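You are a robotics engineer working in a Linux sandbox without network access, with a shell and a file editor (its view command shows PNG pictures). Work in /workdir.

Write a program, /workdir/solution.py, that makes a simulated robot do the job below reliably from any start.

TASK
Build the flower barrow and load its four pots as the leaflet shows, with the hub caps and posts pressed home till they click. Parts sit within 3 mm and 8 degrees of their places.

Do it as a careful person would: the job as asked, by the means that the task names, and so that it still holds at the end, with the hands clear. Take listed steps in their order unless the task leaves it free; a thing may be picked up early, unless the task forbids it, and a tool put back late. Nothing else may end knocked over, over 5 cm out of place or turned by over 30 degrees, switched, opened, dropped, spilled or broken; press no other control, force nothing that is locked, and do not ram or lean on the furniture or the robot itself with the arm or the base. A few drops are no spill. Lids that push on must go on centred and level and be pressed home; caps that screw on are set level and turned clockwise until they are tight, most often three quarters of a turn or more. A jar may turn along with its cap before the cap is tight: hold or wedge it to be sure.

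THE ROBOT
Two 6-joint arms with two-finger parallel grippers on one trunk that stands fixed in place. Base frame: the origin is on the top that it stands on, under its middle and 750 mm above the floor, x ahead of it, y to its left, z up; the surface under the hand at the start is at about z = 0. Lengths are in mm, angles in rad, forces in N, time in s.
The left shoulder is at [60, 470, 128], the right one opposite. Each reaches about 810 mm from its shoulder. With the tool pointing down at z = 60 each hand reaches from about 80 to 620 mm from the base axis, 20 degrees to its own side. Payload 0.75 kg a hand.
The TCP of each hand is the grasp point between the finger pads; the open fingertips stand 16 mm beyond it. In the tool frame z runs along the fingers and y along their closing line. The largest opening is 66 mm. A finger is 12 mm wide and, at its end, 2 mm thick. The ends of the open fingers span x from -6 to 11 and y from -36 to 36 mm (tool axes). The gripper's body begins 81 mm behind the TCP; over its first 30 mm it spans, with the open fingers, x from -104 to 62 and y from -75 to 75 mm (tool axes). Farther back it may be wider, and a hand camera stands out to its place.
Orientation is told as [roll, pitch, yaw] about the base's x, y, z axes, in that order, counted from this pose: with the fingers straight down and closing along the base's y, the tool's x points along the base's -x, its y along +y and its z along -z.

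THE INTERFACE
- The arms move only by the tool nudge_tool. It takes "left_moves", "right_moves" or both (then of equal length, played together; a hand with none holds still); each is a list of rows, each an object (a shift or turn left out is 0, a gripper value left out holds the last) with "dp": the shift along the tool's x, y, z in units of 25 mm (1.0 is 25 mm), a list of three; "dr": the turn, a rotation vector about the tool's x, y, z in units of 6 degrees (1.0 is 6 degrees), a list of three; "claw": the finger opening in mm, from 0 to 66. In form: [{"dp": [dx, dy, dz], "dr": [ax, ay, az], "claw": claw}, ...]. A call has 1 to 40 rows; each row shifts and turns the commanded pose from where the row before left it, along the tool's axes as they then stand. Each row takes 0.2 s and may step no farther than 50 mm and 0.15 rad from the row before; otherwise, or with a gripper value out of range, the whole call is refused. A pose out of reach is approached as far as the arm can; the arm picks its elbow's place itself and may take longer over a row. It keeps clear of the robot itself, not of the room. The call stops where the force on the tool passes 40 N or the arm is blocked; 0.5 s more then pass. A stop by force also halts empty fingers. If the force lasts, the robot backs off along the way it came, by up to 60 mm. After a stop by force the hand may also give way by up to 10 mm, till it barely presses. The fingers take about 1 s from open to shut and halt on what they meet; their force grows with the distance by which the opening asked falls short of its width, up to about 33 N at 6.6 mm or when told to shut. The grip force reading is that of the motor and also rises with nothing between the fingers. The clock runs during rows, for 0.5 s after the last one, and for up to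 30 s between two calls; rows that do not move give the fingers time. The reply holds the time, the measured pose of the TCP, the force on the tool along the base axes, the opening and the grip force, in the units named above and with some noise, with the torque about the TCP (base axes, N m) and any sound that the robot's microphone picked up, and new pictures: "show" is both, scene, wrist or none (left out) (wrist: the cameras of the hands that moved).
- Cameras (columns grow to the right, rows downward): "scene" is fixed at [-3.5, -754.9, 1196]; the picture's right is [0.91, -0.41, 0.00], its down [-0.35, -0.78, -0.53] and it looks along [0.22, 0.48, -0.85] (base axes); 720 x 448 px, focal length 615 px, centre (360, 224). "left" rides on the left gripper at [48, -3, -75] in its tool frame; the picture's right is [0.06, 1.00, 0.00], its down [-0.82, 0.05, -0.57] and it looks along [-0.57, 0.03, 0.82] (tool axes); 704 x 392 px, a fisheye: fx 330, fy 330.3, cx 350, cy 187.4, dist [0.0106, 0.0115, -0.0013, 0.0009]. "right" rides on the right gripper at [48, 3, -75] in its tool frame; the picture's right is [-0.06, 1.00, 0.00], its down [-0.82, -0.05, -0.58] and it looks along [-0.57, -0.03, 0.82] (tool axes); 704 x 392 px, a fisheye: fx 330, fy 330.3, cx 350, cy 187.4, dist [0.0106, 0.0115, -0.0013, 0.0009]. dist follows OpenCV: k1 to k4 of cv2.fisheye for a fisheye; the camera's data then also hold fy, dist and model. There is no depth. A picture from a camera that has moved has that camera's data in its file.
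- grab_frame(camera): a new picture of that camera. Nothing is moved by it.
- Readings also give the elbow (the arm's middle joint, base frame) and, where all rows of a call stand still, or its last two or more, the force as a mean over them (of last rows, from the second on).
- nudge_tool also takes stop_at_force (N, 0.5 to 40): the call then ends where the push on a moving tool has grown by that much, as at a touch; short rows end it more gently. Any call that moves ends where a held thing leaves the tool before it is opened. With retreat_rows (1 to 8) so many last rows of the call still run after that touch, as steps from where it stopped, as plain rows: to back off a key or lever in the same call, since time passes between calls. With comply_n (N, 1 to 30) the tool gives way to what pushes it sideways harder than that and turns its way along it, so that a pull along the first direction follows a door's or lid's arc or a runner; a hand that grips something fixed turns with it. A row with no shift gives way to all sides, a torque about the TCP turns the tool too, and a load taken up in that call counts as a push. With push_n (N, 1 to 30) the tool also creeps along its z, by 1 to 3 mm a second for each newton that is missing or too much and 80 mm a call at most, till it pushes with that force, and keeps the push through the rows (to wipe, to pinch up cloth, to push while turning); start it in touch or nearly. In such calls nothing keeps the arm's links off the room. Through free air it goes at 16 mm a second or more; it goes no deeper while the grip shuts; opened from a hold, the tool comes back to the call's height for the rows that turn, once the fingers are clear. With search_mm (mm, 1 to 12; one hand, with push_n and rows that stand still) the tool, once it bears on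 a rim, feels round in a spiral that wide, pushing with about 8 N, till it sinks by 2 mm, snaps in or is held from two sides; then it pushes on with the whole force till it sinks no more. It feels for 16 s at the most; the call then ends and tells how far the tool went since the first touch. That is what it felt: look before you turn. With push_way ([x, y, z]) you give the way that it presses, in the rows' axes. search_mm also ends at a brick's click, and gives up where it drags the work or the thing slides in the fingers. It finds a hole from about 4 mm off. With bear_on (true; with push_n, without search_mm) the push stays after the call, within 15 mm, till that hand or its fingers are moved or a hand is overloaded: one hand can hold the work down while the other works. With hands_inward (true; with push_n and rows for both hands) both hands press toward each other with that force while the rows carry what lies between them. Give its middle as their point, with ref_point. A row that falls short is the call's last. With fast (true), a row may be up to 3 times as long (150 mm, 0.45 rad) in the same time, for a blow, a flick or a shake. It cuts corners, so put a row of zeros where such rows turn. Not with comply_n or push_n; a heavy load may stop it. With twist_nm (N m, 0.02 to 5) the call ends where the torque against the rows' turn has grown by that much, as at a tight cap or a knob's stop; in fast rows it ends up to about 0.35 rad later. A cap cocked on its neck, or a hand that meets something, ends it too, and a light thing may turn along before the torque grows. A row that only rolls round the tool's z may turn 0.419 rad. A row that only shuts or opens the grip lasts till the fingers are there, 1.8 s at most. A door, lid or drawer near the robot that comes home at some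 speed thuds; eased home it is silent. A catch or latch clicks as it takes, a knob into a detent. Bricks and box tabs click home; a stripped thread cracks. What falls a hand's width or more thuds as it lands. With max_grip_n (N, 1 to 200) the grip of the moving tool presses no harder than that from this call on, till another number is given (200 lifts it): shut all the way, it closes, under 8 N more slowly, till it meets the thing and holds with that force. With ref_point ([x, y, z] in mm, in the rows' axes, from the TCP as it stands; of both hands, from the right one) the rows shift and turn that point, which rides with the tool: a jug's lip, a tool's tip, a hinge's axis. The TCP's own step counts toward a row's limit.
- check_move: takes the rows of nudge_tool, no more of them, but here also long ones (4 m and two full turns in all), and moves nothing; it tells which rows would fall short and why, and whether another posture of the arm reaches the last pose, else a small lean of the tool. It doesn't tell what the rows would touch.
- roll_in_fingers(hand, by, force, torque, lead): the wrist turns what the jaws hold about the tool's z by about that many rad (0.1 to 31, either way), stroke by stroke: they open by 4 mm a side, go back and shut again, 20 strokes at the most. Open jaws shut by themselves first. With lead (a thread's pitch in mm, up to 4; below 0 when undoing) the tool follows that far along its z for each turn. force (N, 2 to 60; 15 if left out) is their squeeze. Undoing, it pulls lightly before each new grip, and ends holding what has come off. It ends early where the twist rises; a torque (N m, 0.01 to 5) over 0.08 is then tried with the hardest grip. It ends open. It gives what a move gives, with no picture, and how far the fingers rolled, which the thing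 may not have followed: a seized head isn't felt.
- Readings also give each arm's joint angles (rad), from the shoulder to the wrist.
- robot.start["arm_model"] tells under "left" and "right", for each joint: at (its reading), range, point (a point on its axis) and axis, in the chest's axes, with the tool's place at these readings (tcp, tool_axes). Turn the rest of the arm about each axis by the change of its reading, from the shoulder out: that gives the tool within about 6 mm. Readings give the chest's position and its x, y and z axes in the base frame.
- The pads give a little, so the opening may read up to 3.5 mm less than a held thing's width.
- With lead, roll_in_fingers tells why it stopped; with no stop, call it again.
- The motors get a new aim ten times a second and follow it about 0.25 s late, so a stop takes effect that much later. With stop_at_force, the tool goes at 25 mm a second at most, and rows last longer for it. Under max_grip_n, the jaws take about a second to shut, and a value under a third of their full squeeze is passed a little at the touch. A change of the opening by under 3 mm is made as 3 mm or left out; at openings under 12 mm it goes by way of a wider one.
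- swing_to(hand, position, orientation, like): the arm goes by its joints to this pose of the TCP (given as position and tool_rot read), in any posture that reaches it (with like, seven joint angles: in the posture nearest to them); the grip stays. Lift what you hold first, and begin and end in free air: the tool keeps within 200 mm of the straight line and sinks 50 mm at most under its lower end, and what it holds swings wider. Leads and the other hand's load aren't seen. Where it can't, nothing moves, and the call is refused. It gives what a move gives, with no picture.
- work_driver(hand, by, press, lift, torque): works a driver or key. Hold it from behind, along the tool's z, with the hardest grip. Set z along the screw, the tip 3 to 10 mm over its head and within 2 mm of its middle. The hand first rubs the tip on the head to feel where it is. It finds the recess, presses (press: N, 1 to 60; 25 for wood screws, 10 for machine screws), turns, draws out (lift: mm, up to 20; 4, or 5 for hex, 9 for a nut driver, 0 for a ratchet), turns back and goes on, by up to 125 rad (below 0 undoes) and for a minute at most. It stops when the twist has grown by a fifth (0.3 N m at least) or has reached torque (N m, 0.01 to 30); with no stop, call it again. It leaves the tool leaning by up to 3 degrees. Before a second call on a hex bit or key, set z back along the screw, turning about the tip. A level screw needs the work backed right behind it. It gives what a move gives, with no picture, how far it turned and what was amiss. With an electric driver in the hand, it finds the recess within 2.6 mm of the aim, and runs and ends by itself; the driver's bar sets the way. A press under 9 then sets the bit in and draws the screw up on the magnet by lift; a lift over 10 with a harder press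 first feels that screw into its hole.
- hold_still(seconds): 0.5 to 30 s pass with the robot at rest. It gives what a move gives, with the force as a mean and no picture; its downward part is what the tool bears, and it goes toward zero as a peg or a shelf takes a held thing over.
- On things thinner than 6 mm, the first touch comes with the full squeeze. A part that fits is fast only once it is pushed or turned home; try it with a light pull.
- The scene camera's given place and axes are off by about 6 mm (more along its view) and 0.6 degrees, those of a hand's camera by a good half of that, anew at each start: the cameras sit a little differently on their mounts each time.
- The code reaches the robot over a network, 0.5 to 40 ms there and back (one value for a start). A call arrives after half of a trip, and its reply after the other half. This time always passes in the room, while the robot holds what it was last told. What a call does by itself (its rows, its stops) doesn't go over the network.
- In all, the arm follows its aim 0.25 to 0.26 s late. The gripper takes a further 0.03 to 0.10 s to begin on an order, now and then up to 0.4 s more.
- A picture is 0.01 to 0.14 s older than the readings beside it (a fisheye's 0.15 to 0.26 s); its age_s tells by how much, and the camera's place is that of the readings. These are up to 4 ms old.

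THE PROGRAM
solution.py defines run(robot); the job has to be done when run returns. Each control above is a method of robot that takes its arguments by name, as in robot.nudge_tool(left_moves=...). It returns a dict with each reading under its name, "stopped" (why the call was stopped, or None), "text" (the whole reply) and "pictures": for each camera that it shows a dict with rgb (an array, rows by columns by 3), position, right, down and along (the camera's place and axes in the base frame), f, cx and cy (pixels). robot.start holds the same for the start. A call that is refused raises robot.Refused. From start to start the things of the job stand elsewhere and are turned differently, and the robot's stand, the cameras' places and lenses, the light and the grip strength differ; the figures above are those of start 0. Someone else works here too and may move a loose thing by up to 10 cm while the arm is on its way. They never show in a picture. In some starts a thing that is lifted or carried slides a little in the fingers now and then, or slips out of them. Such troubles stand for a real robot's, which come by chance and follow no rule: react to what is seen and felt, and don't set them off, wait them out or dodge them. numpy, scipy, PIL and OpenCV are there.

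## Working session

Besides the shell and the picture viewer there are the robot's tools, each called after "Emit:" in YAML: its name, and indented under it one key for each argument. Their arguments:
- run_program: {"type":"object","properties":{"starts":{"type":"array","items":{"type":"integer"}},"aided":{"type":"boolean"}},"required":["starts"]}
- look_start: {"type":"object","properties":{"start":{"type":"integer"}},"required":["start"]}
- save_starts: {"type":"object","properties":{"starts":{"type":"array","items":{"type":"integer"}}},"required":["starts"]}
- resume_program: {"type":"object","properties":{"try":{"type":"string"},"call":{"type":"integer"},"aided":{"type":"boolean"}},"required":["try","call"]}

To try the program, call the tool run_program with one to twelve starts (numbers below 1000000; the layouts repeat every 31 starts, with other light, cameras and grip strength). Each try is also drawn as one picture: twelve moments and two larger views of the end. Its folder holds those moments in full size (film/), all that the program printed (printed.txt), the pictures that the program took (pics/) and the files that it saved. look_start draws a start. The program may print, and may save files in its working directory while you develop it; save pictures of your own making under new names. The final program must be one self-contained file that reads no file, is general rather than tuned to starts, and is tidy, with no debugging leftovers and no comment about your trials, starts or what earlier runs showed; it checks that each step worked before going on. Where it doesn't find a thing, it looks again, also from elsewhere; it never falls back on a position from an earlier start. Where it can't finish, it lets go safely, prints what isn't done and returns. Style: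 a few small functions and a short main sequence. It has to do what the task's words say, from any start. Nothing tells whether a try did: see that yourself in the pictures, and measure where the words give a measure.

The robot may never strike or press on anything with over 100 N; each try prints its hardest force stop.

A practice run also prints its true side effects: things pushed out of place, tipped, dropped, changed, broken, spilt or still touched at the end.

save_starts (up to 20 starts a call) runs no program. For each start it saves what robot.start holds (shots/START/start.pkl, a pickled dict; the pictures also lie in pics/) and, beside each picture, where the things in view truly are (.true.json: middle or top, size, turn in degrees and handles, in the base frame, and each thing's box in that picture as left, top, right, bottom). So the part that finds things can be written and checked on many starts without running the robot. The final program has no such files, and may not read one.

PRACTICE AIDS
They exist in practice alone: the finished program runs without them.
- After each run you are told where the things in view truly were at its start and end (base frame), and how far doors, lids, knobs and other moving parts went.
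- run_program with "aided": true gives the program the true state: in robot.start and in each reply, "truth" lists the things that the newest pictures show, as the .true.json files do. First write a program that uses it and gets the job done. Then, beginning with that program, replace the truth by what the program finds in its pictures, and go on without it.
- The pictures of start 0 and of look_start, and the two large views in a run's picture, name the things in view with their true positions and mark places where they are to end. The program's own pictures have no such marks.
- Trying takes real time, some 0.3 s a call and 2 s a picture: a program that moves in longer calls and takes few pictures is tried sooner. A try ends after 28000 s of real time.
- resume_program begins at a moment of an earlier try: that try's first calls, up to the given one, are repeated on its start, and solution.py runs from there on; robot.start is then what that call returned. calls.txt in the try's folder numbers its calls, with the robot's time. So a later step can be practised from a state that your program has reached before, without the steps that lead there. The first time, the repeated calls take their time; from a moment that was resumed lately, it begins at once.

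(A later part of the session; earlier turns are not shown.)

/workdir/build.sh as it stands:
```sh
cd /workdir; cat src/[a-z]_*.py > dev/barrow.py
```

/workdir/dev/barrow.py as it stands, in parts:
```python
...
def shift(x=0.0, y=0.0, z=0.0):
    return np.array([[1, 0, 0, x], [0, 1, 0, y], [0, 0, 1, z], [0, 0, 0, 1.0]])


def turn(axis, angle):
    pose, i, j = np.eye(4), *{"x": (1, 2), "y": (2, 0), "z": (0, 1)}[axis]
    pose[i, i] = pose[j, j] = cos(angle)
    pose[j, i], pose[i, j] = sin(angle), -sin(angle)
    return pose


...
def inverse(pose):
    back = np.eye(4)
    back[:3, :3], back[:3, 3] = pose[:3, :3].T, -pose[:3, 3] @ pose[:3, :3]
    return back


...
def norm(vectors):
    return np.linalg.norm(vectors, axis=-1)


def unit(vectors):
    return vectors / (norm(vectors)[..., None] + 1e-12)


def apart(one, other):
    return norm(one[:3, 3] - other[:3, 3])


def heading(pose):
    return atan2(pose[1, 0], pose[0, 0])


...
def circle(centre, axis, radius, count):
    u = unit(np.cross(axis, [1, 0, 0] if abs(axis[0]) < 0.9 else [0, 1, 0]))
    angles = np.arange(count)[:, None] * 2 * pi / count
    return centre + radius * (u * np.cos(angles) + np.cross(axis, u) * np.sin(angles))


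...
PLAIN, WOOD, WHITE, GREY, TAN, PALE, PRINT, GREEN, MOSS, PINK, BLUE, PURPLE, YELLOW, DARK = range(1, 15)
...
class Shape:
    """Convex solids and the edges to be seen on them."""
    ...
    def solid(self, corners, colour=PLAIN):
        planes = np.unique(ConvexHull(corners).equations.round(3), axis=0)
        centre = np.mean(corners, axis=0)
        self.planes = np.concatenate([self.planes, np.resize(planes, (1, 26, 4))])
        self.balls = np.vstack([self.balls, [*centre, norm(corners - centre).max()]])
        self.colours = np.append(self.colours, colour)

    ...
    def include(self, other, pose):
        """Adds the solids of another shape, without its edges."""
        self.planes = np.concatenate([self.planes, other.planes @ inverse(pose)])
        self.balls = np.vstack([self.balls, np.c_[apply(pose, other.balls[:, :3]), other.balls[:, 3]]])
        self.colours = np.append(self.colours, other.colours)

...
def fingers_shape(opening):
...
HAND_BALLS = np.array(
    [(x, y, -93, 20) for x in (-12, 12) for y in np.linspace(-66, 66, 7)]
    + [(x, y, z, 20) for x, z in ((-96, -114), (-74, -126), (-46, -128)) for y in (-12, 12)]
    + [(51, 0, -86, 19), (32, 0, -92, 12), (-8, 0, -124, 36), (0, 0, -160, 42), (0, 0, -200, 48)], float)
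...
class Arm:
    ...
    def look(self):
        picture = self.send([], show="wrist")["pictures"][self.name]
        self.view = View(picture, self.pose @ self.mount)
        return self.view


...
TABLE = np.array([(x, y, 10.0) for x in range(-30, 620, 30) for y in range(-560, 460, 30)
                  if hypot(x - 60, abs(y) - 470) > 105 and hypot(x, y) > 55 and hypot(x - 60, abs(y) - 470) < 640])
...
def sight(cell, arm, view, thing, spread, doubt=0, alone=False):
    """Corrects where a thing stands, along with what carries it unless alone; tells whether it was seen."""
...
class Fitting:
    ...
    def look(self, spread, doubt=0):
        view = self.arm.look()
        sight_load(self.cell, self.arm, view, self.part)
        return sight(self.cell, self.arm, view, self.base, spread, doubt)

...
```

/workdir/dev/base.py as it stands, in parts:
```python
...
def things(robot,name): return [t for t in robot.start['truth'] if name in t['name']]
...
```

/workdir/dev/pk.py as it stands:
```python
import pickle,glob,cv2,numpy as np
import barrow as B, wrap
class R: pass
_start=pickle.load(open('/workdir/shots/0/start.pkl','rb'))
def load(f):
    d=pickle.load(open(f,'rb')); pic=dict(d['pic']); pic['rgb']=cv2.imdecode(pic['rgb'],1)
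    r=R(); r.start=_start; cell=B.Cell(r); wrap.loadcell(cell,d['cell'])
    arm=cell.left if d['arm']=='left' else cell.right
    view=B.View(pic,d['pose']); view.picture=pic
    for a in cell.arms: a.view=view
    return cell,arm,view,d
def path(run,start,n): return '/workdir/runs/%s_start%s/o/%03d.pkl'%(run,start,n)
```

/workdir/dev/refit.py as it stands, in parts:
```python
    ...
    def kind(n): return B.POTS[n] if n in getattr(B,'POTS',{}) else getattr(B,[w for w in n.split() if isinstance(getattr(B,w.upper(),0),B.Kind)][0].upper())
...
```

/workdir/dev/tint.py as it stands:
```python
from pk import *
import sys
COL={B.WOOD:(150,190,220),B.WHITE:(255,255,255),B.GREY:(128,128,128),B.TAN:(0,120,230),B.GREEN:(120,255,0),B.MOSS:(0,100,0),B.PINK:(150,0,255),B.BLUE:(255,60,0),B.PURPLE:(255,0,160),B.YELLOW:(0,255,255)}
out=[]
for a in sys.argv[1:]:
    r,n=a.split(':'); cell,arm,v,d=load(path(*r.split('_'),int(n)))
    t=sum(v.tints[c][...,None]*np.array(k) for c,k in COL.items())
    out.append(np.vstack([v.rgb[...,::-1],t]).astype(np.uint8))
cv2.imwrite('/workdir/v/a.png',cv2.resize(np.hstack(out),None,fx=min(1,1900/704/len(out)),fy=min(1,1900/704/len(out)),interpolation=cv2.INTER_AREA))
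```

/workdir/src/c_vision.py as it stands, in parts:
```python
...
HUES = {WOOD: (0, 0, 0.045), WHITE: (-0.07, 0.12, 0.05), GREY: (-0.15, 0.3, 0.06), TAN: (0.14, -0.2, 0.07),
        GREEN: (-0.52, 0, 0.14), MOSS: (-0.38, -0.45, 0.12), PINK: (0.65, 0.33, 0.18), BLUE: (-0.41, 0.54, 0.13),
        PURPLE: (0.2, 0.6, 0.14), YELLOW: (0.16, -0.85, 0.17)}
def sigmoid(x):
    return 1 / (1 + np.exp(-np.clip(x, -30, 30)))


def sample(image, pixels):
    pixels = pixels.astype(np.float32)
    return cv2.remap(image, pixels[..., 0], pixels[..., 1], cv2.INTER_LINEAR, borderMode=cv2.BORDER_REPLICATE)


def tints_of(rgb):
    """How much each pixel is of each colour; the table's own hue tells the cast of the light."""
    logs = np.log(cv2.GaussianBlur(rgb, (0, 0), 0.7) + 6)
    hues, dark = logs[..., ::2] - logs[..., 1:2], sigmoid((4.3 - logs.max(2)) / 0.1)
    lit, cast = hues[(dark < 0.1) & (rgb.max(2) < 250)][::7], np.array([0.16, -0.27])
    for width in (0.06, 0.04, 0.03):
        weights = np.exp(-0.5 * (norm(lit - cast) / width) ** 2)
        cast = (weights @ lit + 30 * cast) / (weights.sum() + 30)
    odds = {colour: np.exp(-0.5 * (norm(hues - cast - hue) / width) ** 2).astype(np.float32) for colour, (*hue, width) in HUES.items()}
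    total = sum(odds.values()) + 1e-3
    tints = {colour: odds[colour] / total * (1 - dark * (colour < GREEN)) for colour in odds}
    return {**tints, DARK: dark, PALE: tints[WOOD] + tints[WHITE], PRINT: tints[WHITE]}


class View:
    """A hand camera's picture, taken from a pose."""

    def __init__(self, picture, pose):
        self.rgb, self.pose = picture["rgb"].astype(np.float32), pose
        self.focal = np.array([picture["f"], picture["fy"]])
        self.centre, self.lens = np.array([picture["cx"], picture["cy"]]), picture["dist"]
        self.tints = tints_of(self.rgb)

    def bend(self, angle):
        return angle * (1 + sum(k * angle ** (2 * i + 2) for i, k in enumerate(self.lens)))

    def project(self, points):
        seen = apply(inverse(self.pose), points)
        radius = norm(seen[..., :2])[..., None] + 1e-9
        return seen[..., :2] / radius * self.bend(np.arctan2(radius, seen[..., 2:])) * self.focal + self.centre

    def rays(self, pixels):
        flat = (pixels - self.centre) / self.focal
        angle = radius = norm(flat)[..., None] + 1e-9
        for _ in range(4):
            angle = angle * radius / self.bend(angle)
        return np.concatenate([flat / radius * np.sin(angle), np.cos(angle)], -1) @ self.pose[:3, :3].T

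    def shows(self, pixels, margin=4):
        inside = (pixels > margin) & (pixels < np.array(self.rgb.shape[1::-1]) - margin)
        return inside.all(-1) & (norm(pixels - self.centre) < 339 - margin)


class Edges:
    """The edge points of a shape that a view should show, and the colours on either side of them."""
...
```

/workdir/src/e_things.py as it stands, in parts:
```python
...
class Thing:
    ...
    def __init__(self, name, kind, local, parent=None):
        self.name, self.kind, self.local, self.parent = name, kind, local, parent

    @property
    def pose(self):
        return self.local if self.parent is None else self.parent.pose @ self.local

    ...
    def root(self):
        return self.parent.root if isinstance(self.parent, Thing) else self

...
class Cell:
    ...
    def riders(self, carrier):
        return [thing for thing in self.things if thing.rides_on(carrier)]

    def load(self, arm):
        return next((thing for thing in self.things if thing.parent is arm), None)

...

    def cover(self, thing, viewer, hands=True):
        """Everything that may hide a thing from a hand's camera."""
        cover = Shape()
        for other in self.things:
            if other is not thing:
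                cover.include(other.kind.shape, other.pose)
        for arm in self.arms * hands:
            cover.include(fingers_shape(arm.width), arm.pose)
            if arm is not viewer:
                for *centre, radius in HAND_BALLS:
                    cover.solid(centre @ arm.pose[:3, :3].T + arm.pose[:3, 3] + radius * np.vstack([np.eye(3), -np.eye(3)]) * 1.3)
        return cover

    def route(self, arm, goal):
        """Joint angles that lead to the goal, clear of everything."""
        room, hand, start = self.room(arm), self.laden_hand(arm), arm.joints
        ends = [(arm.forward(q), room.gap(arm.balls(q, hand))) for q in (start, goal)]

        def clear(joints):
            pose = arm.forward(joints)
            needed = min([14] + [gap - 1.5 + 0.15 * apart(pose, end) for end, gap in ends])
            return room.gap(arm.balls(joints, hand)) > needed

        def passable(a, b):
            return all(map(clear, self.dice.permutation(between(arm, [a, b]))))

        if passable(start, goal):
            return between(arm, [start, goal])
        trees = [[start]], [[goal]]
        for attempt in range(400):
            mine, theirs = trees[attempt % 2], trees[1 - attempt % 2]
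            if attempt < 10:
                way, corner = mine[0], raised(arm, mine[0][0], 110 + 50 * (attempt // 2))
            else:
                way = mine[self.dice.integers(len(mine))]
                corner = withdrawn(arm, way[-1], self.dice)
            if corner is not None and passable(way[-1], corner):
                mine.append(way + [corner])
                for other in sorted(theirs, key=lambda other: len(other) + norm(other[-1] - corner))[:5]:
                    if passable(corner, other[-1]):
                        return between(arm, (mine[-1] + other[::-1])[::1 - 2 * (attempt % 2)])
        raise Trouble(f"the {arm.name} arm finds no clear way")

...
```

View /workdir/v/a.png

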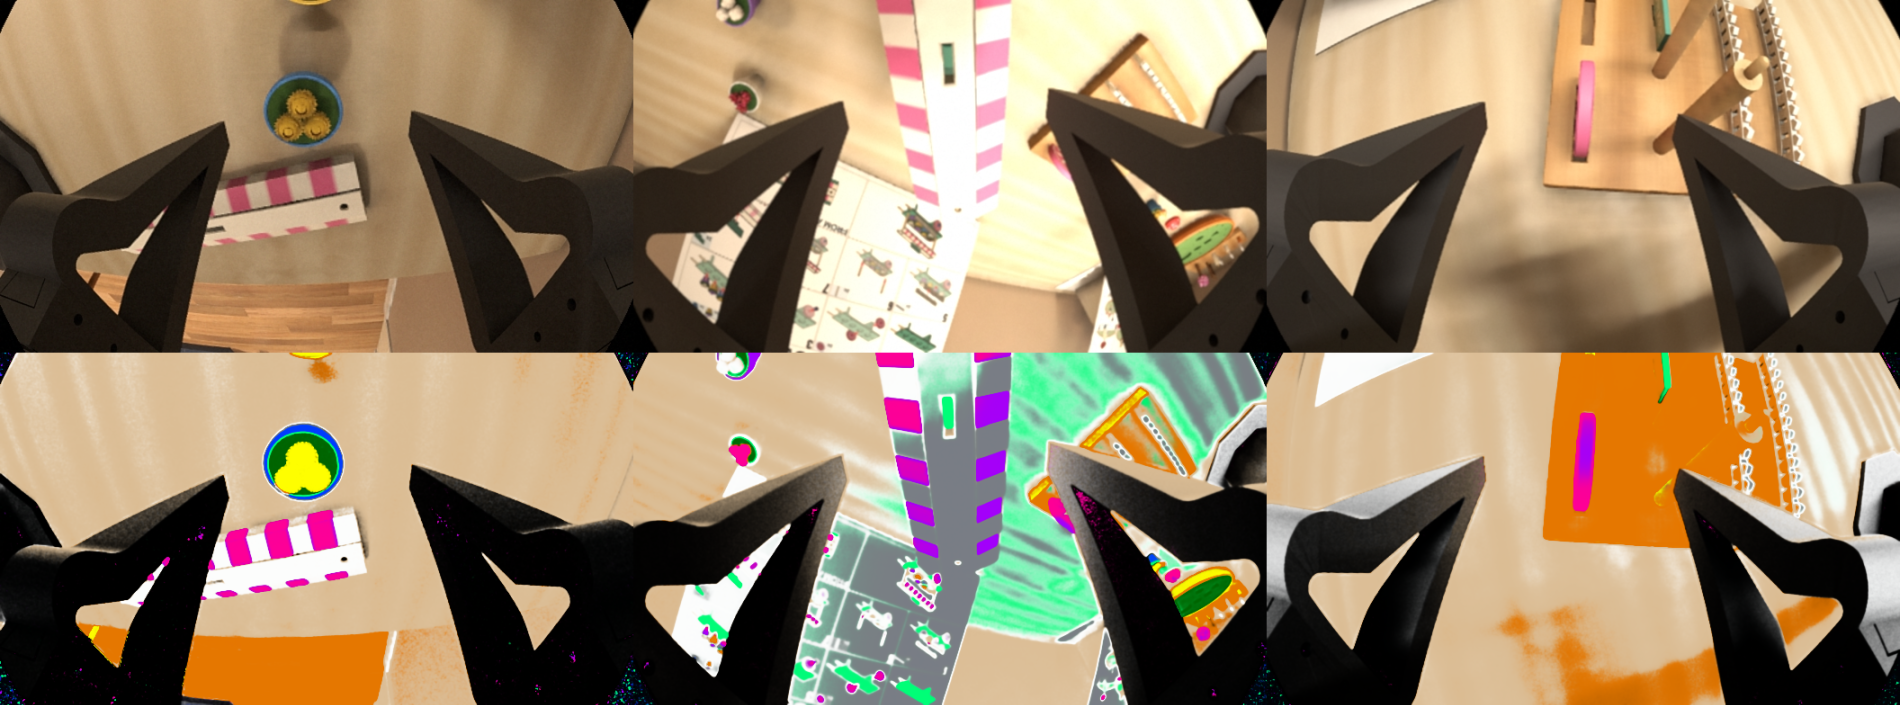

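```bash
cd /workdir; python - <<'E'
def sub(f,a,b,n=1):
    s=open(f).read(); assert a in s,(f,a); open(f,'w').write(s.replace(a,b) if n==0 else s.replace(a,b,n))
f='src/c_vision.py'
s=open(f).read(); a=s.index("def tints_of"); b=s.index("class View:")
s=s[:a]+'''def tints_of(rgb):
    """How much each pixel is of each colour; the table's own hue tells the cast of the light."""
    rgb = cv2.GaussianBlur(rgb, (0, 0), 0.7)
    hues = np.log((rgb[..., ::2] + 6) / (rgb[..., 1:2] + 6))
    dark, bright, glare = sigmoid((68 - rgb.max(2)) / 7), sigmoid((rgb[..., 0] - 248) / 2), sigmoid((rgb[..., 1] - 248) / 2)
    lit, cast = hues[dark + bright < 0.1][::7], np.array([0.16, -0.27], np.float32)
    for width in (0.06, 0.04, 0.03):
        weights = np.exp(-0.5 * (norm(lit - cast) / width) ** 2)
        cast = (weights @ lit + 30 * cast) / (weights.sum() + 30)
    red, blue, odds = *np.moveaxis(hues - cast, 2, 0), {}
    for colour, (its_red, its_blue, width) in HUES.items():
        odds[colour] = np.exp(-0.5 * (((red - its_red) * (1 - bright)) ** 2 + (blue - its_blue) ** 2) / width ** 2)
        odds[colour] *= 1 - (glare if colour in (WOOD, WHITE, TAN, PINK) else bright)
        odds[colour] += glare * (colour in (WOOD, WHITE))
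    total = sum(odds.values()) + 1e-3
    tints = {colour: odds[colour] / total * (1 - dark * (colour < GREEN)) for colour in odds}
    return {**tints, DARK: dark, PALE: tints[WOOD] + tints[WHITE], PRINT: tints[WHITE]}


'''+s[b:]
open(f,'w').write(s)
E
cat > src/f2_finding.py <<'E'
# ---------------------------------------------------------------- finding

def portrait(things, rest, dice):
    """Points on top of these things, with the first at rest, and on the table round them; by colour."""
    shape = Shape()
    for thing in things:
        shape.include(thing.kind.shape, rest @ inverse(things[0].pose) @ thing.pose)
    balls, eye = shape.balls, 5000 * Z
    spots = dice.uniform((balls[:, :3] - balls[:, 3:]).min(0) - 8, (balls[:, :3] + balls[:, 3:]).max(0) + 8, (9000, 3))
    rays = unit(spots * [1, 1, 0] - eye)
    (depth, colours), (wider, _), margin = shape.cast(eye, rays), shape.cast(eye, rays, 2), 5 + balls[:, 3].max() / 20
    around = shape.cast(eye, rays, margin)[0] + margin
    colours[np.isinf(wider) & np.isfinite(around)] = WOOD
    points = eye + rays * np.where(colours == WOOD, around, depth)[:, None]
    return {colour: dice.choice(points[colours == colour], 32) for colour in set(colours) - {0, PLAIN}}


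def evidence(cell, view, things, colours):
    """For each colour a map of where it shows unexplained, of where it could, and of how far the sight is free."""
    height, width = view.rgb.shape[:2]
    pixels = np.dstack(np.meshgrid(np.arange(1.5, width, 4), np.arange(1.5, height, 4))).reshape(-1, 2)
    depth, known = cell.cover(view, things).cast(view.pose[:3, 3], view.rays(pixels), 1.5)
    depth = np.minimum(depth, 2000) * view.shows(pixels, 6)
    depth, known = (cv2.resize(m.reshape(height // 4, -1).astype(np.float32), (width, height), interpolation=cv2.INTER_NEAREST) for m in (depth, known))
    maps = {}
    for colour in colours:
        tint = view.tints[colour]
        telling = np.maximum(tint, 1 - view.tints[DARK]) * ((known == 0) if colour == WOOD else (known != colour) & (known != PRINT))
        maps[colour] = np.dstack([telling * (2 * tint - 1), telling, depth]).astype(np.float32)
    return maps


def placed(places, points):
    """The points, for each (x, y, heading)."""
    c, s = np.cos(places[:, 2:]), np.sin(places[:, 2:])
    x, y, z = points.T
    return np.dstack([places[:, :1] + c * x - s * y, places[:, 1:2] + s * x + c * y, 0 * c + z])


def likeness(views, maps, looks, places):
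    """How well the pictures bear out a portrait at each of these places, from -1 to 1."""
    scores = []
    for colour, points in looks.items():
        points, total = placed(places, points), 0
        for view, its_maps in zip(views, maps):
            read = sample(its_maps[colour], view.project(points))
            total += (read[..., :2] * (read[..., 2:] > norm(points - view.pose[:3, 3])[..., None] - 3)).mean(1)
        scores.append(total[:, 0] / (total[:, 1] + 0.15))
    on_table = cdist(places[:, :2], TABLE[:, :2]).min(1) < 45
    return np.where(on_table, (np.mean(scores, 0) + np.min(scores, 0)) / 2, -1)


def seeds(views, maps, looks, dice):
    """Places (x, y, heading) that put a point of a portrait on a pixel of its colour."""
    places = [np.zeros((1, 3))]
    for (view, its_maps), colour in product(zip(views, maps), set(looks) - {WOOD, PALE}):
        pixels = np.argwhere((its_maps[colour][..., 0] > 0.3) & (its_maps[colour][..., 2] > 150))[:, ::-1]
        pixels = dice.permutation(pixels)[:6000]
        points, rays, eye = dice.choice(looks[colour], len(pixels)), view.rays(pixels), view.pose[:3, 3]
        spots = eye + rays * ((points[:, 2] - eye[2]) / np.minimum(rays[:, 2], -0.01))[:, None]
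        angles = dice.uniform(-pi, pi, len(pixels))
        middles = spots[:, :2] @ [1, 1j] - points[:, :2] @ [1, 1j] * np.exp(1j * angles)
        found = np.c_[middles.real, middles.imag, angles]
        places.append(found[cdist(found[:, :2], TABLE[:, :2]).min(1) < 45][:1200 // len(views)])
    return np.vstack(places)


def likely_places(views, maps, looks, dice):
    """The few places, best first, where a portrait suits the pictures: (likeness, pose)."""
    size = max(norm(points[:, :2]).max() for points in looks.values())
    places = seeds(views, maps, looks, dice)
    for jitter in np.array([0.2, 0.12, 0.08, 0.05, 0.03, 0.02, 0.01, 0]) * (size + 15):
        scores, best = likeness(views, maps, looks, places), []
        for i in np.argsort(-scores)[:400]:
            gaps = norm(places[best, :2] - places[i, :2]) + size * abs(np.sin((places[best, 2] - places[i, 2]) / 2))
            if len(best) < 6 + jitter * 150 / (size + 15) and gaps.min(initial=99) > max(8, jitter):
                best.append(i)
        places, scores = places[best], scores[best]
        steps = dice.standard_t(2, (len(best), 500 // len(best), 3)) * [jitter, jitter, jitter / size] / 2
        steps[:, 1, 2], steps[:, :2, :2], steps[:, 0, 2] = pi, 0, 0
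        found, places = places, (places[:, None] + steps).reshape(-1, 3)
    return [(score, shift(x, y) @ turn("z", angle)) for score, (x, y, angle) in zip(scores, found)]
E
python - <<'E'
s=open('/workdir/src/e_things.py').read()
a=s.index("    def cover(self"); b=s.index("    def route(self")
s=s[:a]+'''    def look(self, arm):
        """Takes a picture with a hand's camera, and notes how the hands block its sight."""
        view, other = arm.look(), self.other(arm)
        for hand in self.arms:
            view.hands.include(fingers_shape(hand.width), hand.pose)
        for *centre, radius in other.balls(other.joints, HAND_BALLS):
            view.hands.solid(centre + radius * np.vstack([np.eye(3), -np.eye(3)]) * 1.3, DARK)
        return view

    def cover(self, view, without=()):
        """Everything that may hide something in a view."""
        cover = copy(view.hands)
        for thing in self.things:
            if thing not in without and not thing.root.lost:
                cover.include(thing.kind.shape, thing.pose)
        return cover

'''+s[b:]
s=s.replace("        self.name, self.kind, self.local, self.parent = name, kind, local, parent\n","        self.name, self.kind, self.local, self.parent, self.lost = name, kind, local, parent, False\n")
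open('/workdir/src/e_things.py','w').write(s)
s=open('/workdir/src/c_vision.py').read()
s=s.replace('self.rgb, self.pose = picture["rgb"].astype(np.float32), pose','self.rgb, self.pose, self.hands = picture["rgb"].astype(np.float32), pose, Shape()')
open('/workdir/src/c_vision.py','w').write(s)
E
echo 'cd /workdir; cat src/[a-z]*_*.py > dev/barrow.py' > build.sh; mv src/f2_finding.py src/fb_finding.py; mv src/f_seeing.py src/fa_seeing.py; sh build.sh; cd dev; cat >> pk.py <<'E'
def withhands(cell,arm,view):
    arm.look=lambda:view; return cell.look(arm)
def survey_views(run,s,ns,calibrated=True):
    """views re-posed with the calibrated offsets; the cell as populated from the truth"""
    good=load(path(run,s,21))[0]; out=[]
    for n in ns:
        cell,arm,view,d=load(path(run,s,n))
        if calibrated:
            for a,g in zip(cell.arms,good.arms): a.offsets=g.offsets
        view.pose=arm.pose@arm.mount; out.append(withhands(cell,arm,view))
    cell=load(path(run,s,9))[0]
    return cell,out
E
cat > det.py <<'E'
from pk import *
import sys,time
np.set_printoptions(precision=2,suppress=True)
for s in [int(a) for a in sys.argv[1:]] or (0,4,6,7,8,10,11,14,16,19,21,29):
    cell,views=survey_views('011',s,range(3,9)); dice=np.random.default_rng(0); t0=time.time(); row=[]
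    names='leaflet,body,block,awning,white pot,blue pot,yellow pot,purple pot,cap 1,cap 2'.split(',')
    true={n:cell[n].pose.copy() for n in names}
    for n in names: cell[n].lost=True
    for n in names:
        t=cell[n]; group=[t]+[x for x in cell.riders(t) if x is not t]
        looks=B.portrait(group,B.shift(-96) if n=='leaflet' else np.eye(4),dice)
        maps=[B.evidence(cell,v,group,looks) for v in views]
        c=B.likely_places(views,maps,looks,dice); P=c[0][1]@(B.shift(-96) if n=='leaflet' else np.eye(4))
        T=min([true[m] for m in names if m[:3]==n[:3] and ('cap' in n or m==n)],key=lambda T:B.apart(T,P))
        far=[x[0] for x in c if B.apart(x[1],c[0][1])>25]
        a=np.degrees(B.heading(B.inverse(T)@P)); a=0 if 'pot' in n or 'cap' in n else (a+90)%180-90 if n=='awning' else a
        row.append('%s %.2f/%.2f %.0f%s'%(n[:3],c[0][0],far[0] if far else -1,B.apart(T,P),' %.0f°'%a if abs(a)>2 else '')); t.local=P; t.lost=False
    print(s,'%.0fs'%(time.time()-t0),' | '.join(row),flush=True)
E
python det.py 0 4 6 7 8 10 > /tmp/o1 2>&1 & python det.py 11 14 16 19 21 29 > /tmp/o2 2>&1; wait; cat /tmp/o1 /tmp/o2
```

```text
0 11s lea 0.37/-1.00 81 2° | bod 0.58/0.54 6 179° | blo 0.34/-1.00 4 | awn 0.53/-1.00 4 | whi 0.08/0.08 435 | blu 0.07/0.05 293 | yel 0.07/0.05 156 | pur 0.05/-1.00 377 | cap 0.49/0.46 3 | cap 0.50/-1.00 1
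4 10s lea 0.59/0.56 166 -5° | bod 0.63/0.63 34 -176° | blo 0.11/0.10 459 -83° | awn 0.57/0.43 8 | whi 0.07/0.04 470 | blu -0.12/-1.00 7 | yel 0.09/0.09 57 | pur 0.07/-1.00 510 | cap 0.65/-1.00 6 | cap 0.48/-1.00 4
6 12s lea 0.49/0.43 188 -29° | bod 0.54/-1.00 12 -6° | blo 0.34/0.09 8 | awn 0.32/0.16 2 | whi 0.39/-1.00 4 | blu -0.37/-1.00 6 | yel 0.04/-1.00 6 | pur -0.30/-1.00 3 | cap 0.59/-1.00 249 | cap 0.44/0.42 4
7 10s lea 0.46/0.43 24 -6° | bod 0.71/-1.00 3 | blo 0.33/0.10 3 | awn 0.49/-1.00 2 | whi 0.13/-1.00 209 | blu 0.07/-1.00 342 | yel 0.07/0.03 386 | pur 0.47/-1.00 2 | cap 0.72/-1.00 3 | cap 0.47/-1.00 2
8 11s lea 0.51/0.48 253 59° | bod 0.72/-1.00 5 | blo 0.37/0.10 8 | awn 0.62/0.51 5 | whi 0.12/0.11 3 | blu 0.00/-1.00 185 | yel 0.08/-1.00 333 | pur -0.33/-0.33 225 | cap 0.80/-1.00 2 | cap 0.62/0.58 4
10 10s lea 0.46/0.44 5 -6° | bod 0.73/-1.00 1 | blo 0.41/0.08 5 | awn 0.33/0.16 4 | whi 0.15/0.13 2 | blu 0.09/-1.00 302 | yel 0.08/-1.00 346 | pur 0.08/0.07 413 | cap 0.43/-1.00 3 | cap 0.50/0.38 2
11 11s lea 0.64/0.62 10 | bod 0.79/-1.00 6 | blo 0.36/0.07 8 | awn 0.64/0.49 5 | whi 0.34/-1.00 3 | blu -0.21/-1.00 2 | yel 0.00/-1.00 4 | pur -0.18/-0.18 7 | cap 0.67/0.56 5 | cap 0.64/-1.00 2
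14 11s lea 0.64/-1.00 101 | bod 0.59/-1.00 3 179° | blo 0.08/0.08 595 14° | awn 0.58/0.41 0 | whi 0.13/0.12 5 | blu 0.08/-1.00 319 | yel 0.08/-1.00 115 | pur 0.00/-1.00 406 | cap 0.66/-1.00 171 | cap 0.61/0.60 170
16 10s lea 0.31/0.28 349 67° | bod 0.52/-1.00 7 3° | blo 0.46/-1.00 6 | awn 0.28/-1.00 100 -57° | whi 0.12/-1.00 596 | blu 0.09/0.08 4 | yel 0.09/0.09 205 | pur 0.08/0.08 125 | cap 0.43/-1.00 3 | cap 0.26/-1.00 193
19 11s lea 0.54/0.51 192 -17° | bod 0.56/-1.00 8 -176° | blo 0.37/-1.00 5 | awn 0.19/0.12 5 | whi 0.38/-1.00 9 | blu -0.21/-1.00 7 | yel 0.00/0.00 155 | pur -0.13/-0.27 10 | cap 0.54/-1.00 9 | cap 0.29/-1.00 8
21 11s lea 0.30/0.30 43 -5° | bod 0.56/0.56 45 22° | blo 0.39/0.08 2 | awn 0.45/0.28 3 | whi 0.18/0.15 98 | blu 0.09/0.07 260 | yel 0.08/-1.00 388 | pur -0.39/-0.41 2 | cap 0.45/-1.00 3 | cap 0.27/-1.00 3
29 10s lea 0.49/0.47 151 | bod 0.41/-1.00 4 -2° | blo 0.37/-1.00 5 | awn 0.55/0.44 4 | whi 0.13/0.13 317 | blu 0.10/-1.00 338 | yel 0.05/-1.00 3 | pur 0.09/-1.00 375 | cap 0.36/-1.00 6 | cap 0.19/-1.00 4
```

```bash
cd /workdir/dev; cat > det2.py <<'E'
from pk import *
import sys
s=int(sys.argv[1]); cell,views=survey_views('011',s,range(3,9)); dice=np.random.default_rng(0); out=[]
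for v in views:
    im=cv2.resize(v.rgb[...,::-1].astype(np.uint8),None,fx=1.35,fy=1.35,interpolation=cv2.INTER_CUBIC)
    for t in cell.things[3:]:
        e=B.Edges(v,t.kind.shape,t.pose,cell.cover(v,[t]))
        for p in e.pixels(t.pose)[::1]: cv2.circle(im,tuple(int(x*1.35+.5) for x in p),0,(0,0,255),-1)
    out.append(im)
cv2.imwrite('/workdir/v/a.png',np.vstack([np.hstack(out[i:i+2]) for i in (0,2,4)]))
E
python det2.py 8
```

```text
(no output)
```

View /workdir/v/a.png

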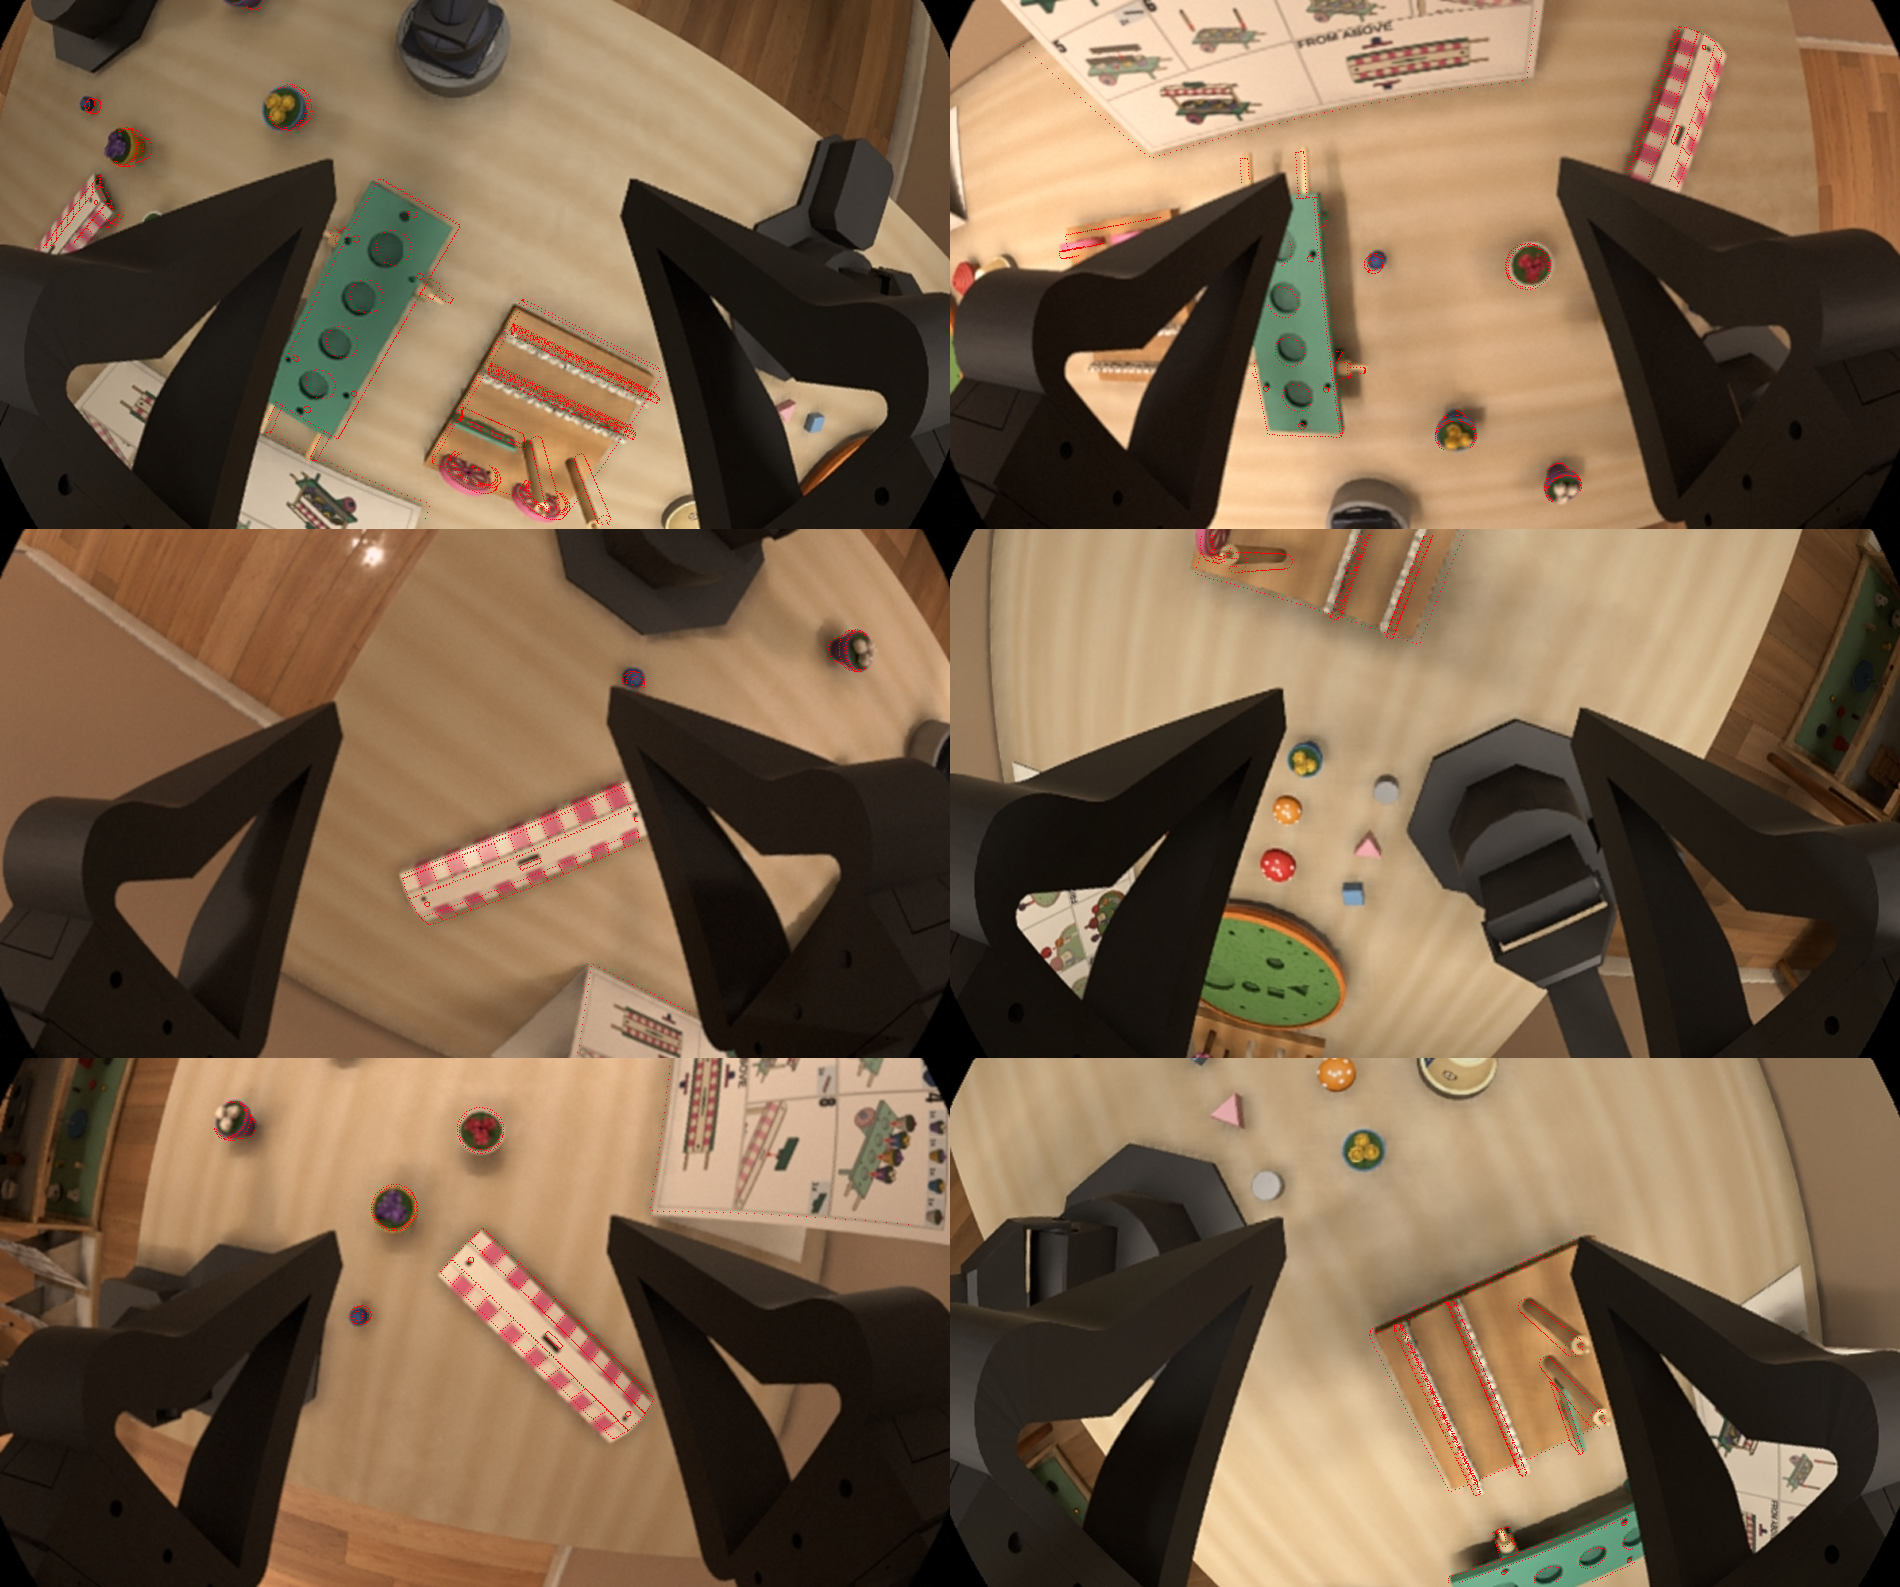

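```bash
cd /workdir/dev; python tint.py 011_8:4 011_29:5 011_10:4; cp ../v/a.png /tmp/a1.png;  python tint.py 011_16:3 011_21:5 011_0:7; python -c "
import cv2,numpy as np
cv2.imwrite('/workdir/v/a.png',np.vstack([cv2.imread('/tmp/a1.png'),cv2.imread('/workdir/v/a.png')]))"
```

```text
(no output)
```

View /workdir/v/a.png

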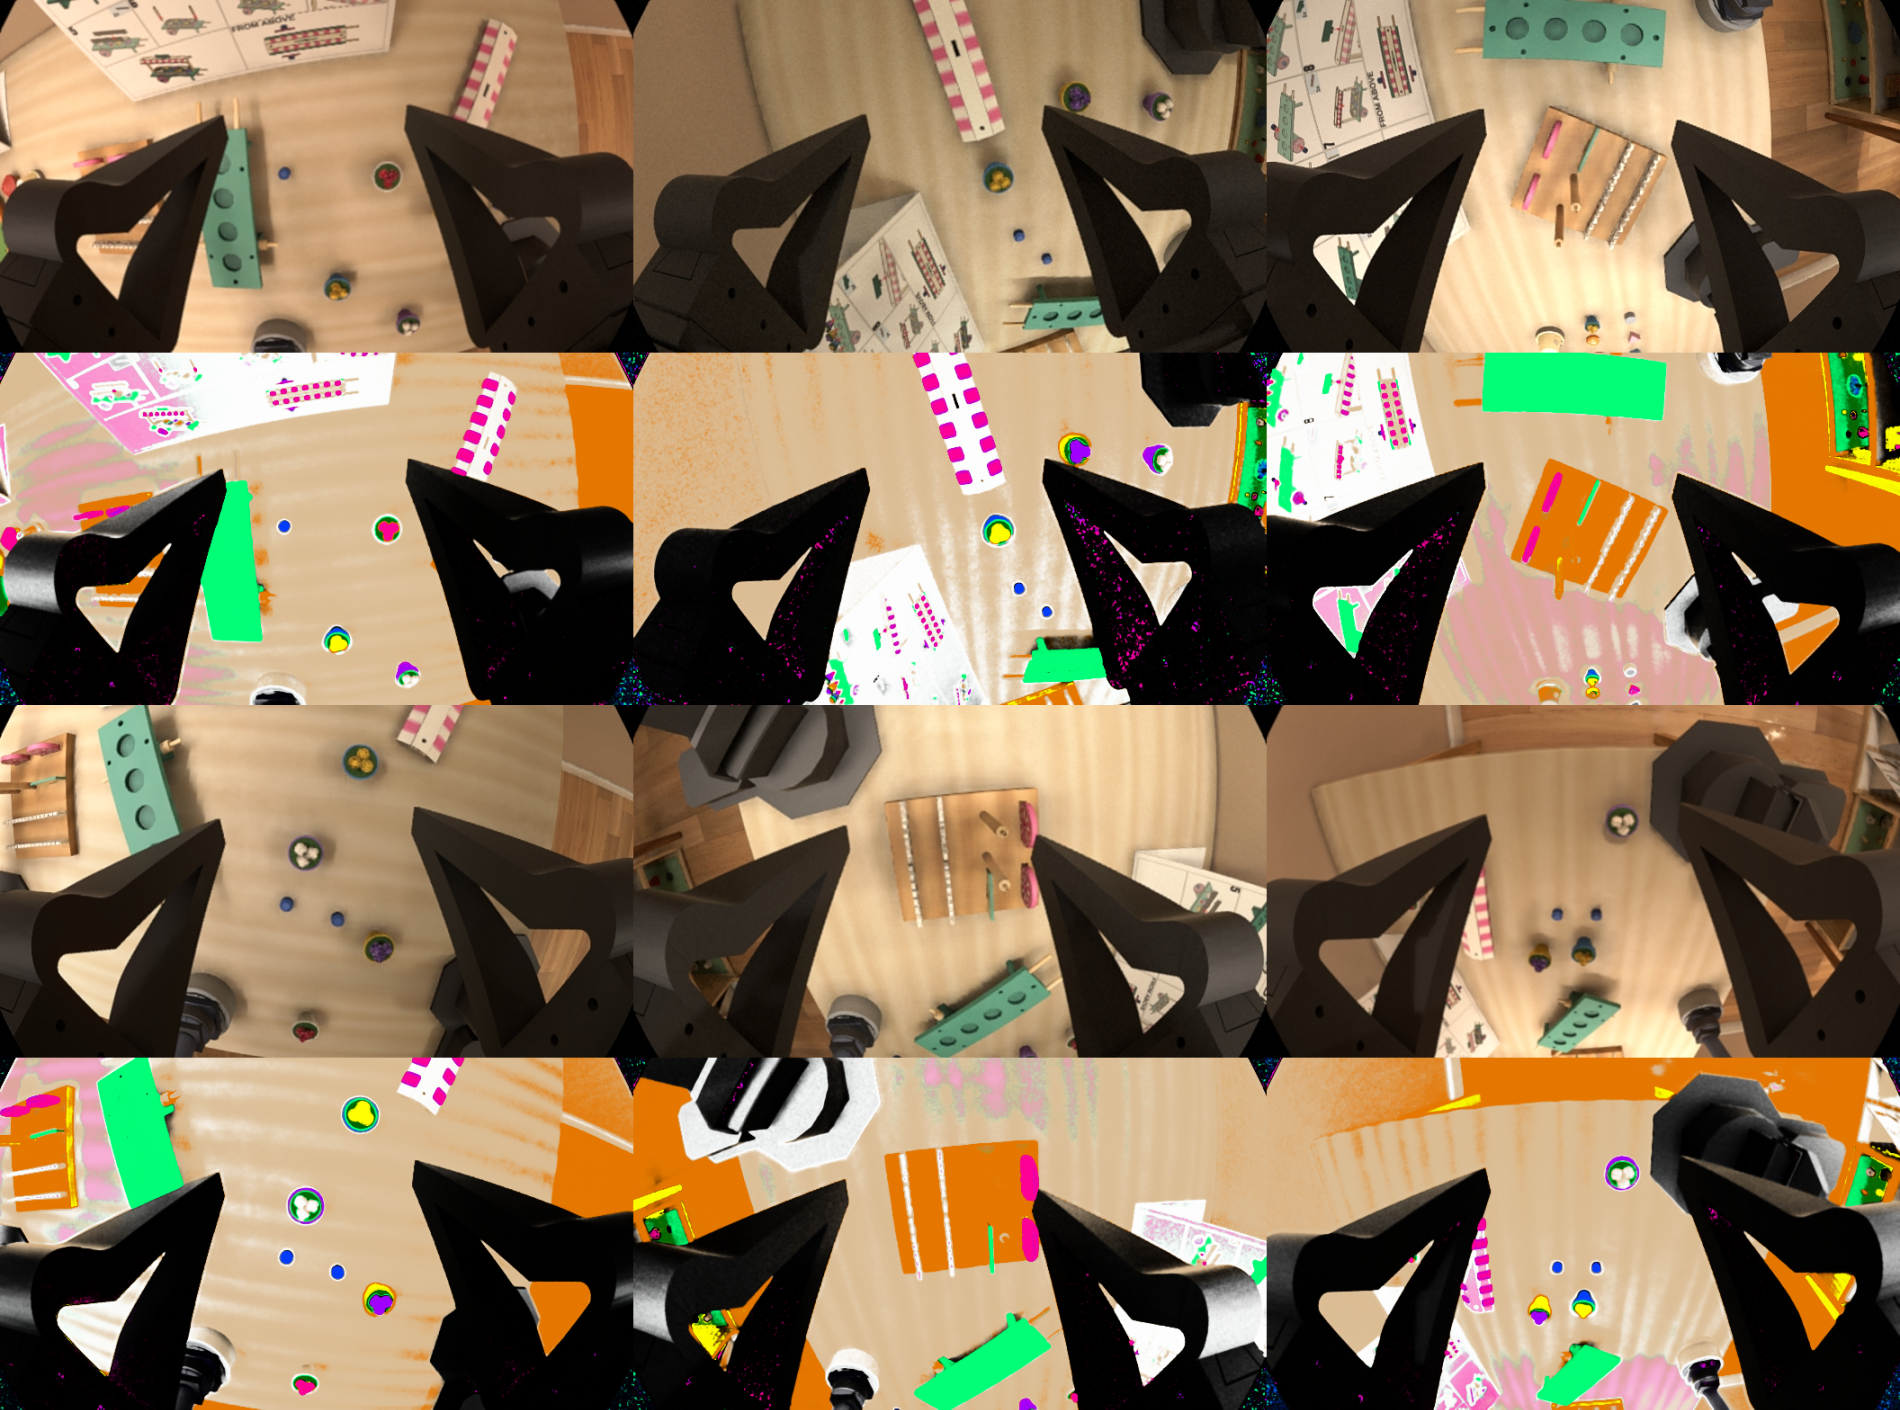

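```bash
cd /workdir; python - <<'E'
def sub(f,a,b,n=1):
    s=open(f).read(); assert a in s,(f,a); open(f,'w').write(s.replace(a,b) if n==0 else s.replace(a,b,n))
sub('src/c_vision.py',"        odds[colour] = np.exp(-0.5 * (((red - its_red) * (1 - bright)) ** 2 + (blue - its_blue) ** 2) / width ** 2)",
"        odds[colour] = np.exp(-0.5 * ((np.clip(its_red, red, red + 0.35 * bright) - its_red) ** 2 + (blue - its_blue) ** 2) / width ** 2)")
f='src/fb_finding.py'
sub(f,"    return {colour: dice.choice(points[colours == colour], 32) for colour in set(colours) - {0, PLAIN}}",
"    return {colour: dice.choice(points[colours == colour], 4 + int((colours == colour).sum() ** 0.5)) for colour in set(colours) - {0, PLAIN}}")
sub(f,"        tint = view.tints[colour]\n","        tint = cv2.dilate(view.tints[PALE if colour == WOOD and WHITE not in colours and PRINT not in colours else colour], np.ones((3, 3)))\n")
sub(f,'''    scores = []
    for colour, points in looks.items():
        points, total = placed(places, points), 0
        for view, its_maps in zip(views, maps):
            read = sample(its_maps[colour], view.project(points))
            total += (read[..., :2] * (read[..., 2:] > norm(points - view.pose[:3, 3])[..., None] - 3)).mean(1)
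        scores.append(total[:, 0] / (total[:, 1] + 0.15))
    on_table = cdist(places[:, :2], TABLE[:, :2]).min(1) < 45
    return np.where(on_table, (np.mean(scores, 0) + np.min(scores, 0)) / 2, -1)
''','''    scores = []
    for colour, points in looks.items():
        points, total = placed(places, points), 0
        for view, its_maps in zip(views, maps):
            read = sample(its_maps[colour], view.project(points))
            total += (read[..., :2] * (read[..., 2:] > norm(points - view.pose[:3, 3])[..., None] - 3)).mean(1) / len(views)
        scores.append(1.3 * total[:, 0] / (total[:, 1] + 0.3))
    on_table = cdist(places[:, :2], TABLE[:, :2]).min(1) < 45
    return np.where(on_table, 0.75 * np.average(scores, 0, [len(points) for points in looks.values()]) + 0.25 * np.min(scores, 0), -1)
''')
sub(f,"np.maximum(tint, 1 - view.tints[DARK])","np.maximum(tint * (colour in (MOSS, PINK, PURPLE, GREEN, BLUE)), 1 - view.tints[DARK])")
E
sh build.sh; cd dev; cat > det.py <<'E'
from pk import *
import sys,time
np.set_printoptions(precision=2,suppress=True)
def leaflooks(dice):
    u,v=dice.random((2,150)); u=420*u-210
    return {B.PRINT:np.c_[135*v**1.5-96,u,265*v**1.5],B.WOOD:np.c_[-100-25*v,u,0*v][:50]}
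for s in [int(a) for a in sys.argv[1:]] or (0,4,6,7,8,10,11,14,16,19,21,29):
    cell,views=survey_views('011',s,range(3,9)); dice=np.random.default_rng(0); t0=time.time(); row=[]
    names='body,block,awning,leaflet,white pot,blue pot,yellow pot,purple pot,cap 1,cap 2'.split(',')
    true={n:cell[n].pose.copy() for n in names}
    for n in names: cell[n].lost=True
    for n in names:
        t=cell[n]; group=[t]+[x for x in cell.riders(t) if x is not t]
        looks=leaflooks(dice) if n=='leaflet' else B.portrait(group,np.eye(4),dice)
        maps=[B.evidence(cell,v,group,looks) for v in views]
        c=B.likely_places(views,maps,looks,dice) if n=='leaflet' else sorted([x for v,m in zip(views,maps) for x in B.likely_places([v],[m],looks,dice)],key=lambda x:-x[0])
        P=c[0][1]@(B.shift(-96) if n=='leaflet' else np.eye(4))
        Ts=[true[m] for m in names if m[:3]==n[:3] and ('cap' in n or m==n)]; T=min(Ts,key=lambda T:B.apart(T,P))
        far=[x[0] for x in c if min(B.apart(x[1],T) for T in Ts)>25]
        a=np.degrees(B.heading(B.inverse(T)@P)); a=0 if 'pot' in n or 'cap' in n else (a+90)%180-90 if n=='awning' else a
        row.append('%s %.2f/%.2f %s%s'%(n[:3],c[0][0],far[0] if far else -1,'%.0f'%B.apart(T,P) if n!='leaflet' else (P-T)[:2,3].round(),' %.0f°'%a if abs(a)>2 else '')); t.local=P; t.lost=False
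    print(s,'%.0fs'%(time.time()-t0),' | '.join(row).replace('0.','.'),flush=True)
E
python det.py 0 4 6 7 8 10 > /tmp/o1 2>&1 & python det.py 11 14 16 19 21 29 > /tmp/o2 2>&1; wait; cat /tmp/o1 /tmp/o2
```

```text
0 17s bod .99/-1.00 1 | blo .70/.29 7 | awn .89/.84 3 | lea .44/.44 [-1. 84.] 2° | whi .60/.35 9 | blu .41/.31 2 | yel .53/.17 4 | pur .71/.27 0 | cap .99/.58 3 | cap .99/.61 3
4 14s bod .93/.74 7 | blo .77/.14 4 | awn .83/.77 8 | lea .58/.58 [  13. -115.] | whi .80/.22 4 | blu .57/.17 8 | yel .73/.17 7 | pur .64/.18 7 | cap .99/.84 5 | cap .99/.85 6
6 15s bod .95/.75 6 3° | blo .74/.13 6 | awn .66/.56 7 | lea .44/.44 [ 24. -98.] | whi .67/.22 3 | blu .45/.25 5 | yel .60/.20 4 | pur .30/.27 1 | cap .99/.38 2 | cap .99/.65 5
7 14s bod .92/.40 1 | blo .80/.24 3 | awn .87/.78 2 | lea .65/.65 [ 1. -1.] | whi .75/.26 2 | blu .46/.16 1 | yel .70/.20 1 | pur .77/.24 2 | cap .99/.38 2 | cap .99/.41 4
8 16s bod .96/.67 6 | blo .73/.23 11 | awn .92/.77 4 | lea .53/.53 [  5. -13.] | whi .71/.22 4 | blu .53/.23 5 | yel .53/.20 1 | pur .31/.20 5 | cap .99/.36 6 | cap .98/.49 1
10 15s bod .95/.60 1 | blo .84/.27 7 | awn .87/.65 4 | lea .57/.57 [ 1. 12.] | whi .84/.22 3 | blu .44/.21 2 | yel .63/.20 0 | pur .56/.25 3 | cap .99/.36 4 | cap .99/.36 1
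11 15s bod .98/.75 4 -179° | blo .77/.40 8 | awn .93/.78 6 | lea .46/.46 [-2.  6.] | whi .80/.21 4 | blu .53/.18 4 | yel .48/.19 4 | pur .60/.24 5 | cap .99/.34 5 | cap .99/.33 5
14 17s bod .97/.38 2 | blo .75/.49 2 | awn .87/.75 1 | lea .56/.56 [  5. -26.] | whi .93/.22 2 | blu .40/.40 26 | yel .72/.19 2 | pur .56/.14 2 | cap .99/.50 4 | cap .99/.48 4
16 16s bod .92/.81 4 -178° | blo .79/.22 3 2° | awn .87/.81 2 | lea .44/.44 [ -4. -1.] 4° | whi .76/.35 3 | blu .62/.24 3 | yel .66/.23 2 | pur .68/.29 3 | cap .99/.34 0 | cap .99/.73 2
19 15s bod .94/.81 9 -178° | blo .76/.32 6 | awn .70/.61 8 | lea .39/.39 [  16. -106.] 3° | whi .72/.23 8 | blu .57/.18 7 | yel .35/.18 6 | pur .32/.24 6 | cap .99/.38 9 | cap .98/.48 2
21 14s bod .97/.43 4 | blo .86/.18 7 | awn .87/.62 3 | lea .40/.40 [48. 81.] -7° | whi .58/.22 3 | blu .37/.15 2 | yel .44/.15 3 | pur .34/.33 4 | cap .98/.35 3 | cap .98/.65 4
29 15s bod .99/.73 6 | blo .80/.51 5 | awn .84/.77 3 3° | lea .45/.45 [-2. 55.] 2° | whi .75/.26 3 | blu .60/.12 4 | yel .64/.19 6 | pur .50/.21 3 | cap .99/.34 5 | cap .99/.51 4
```

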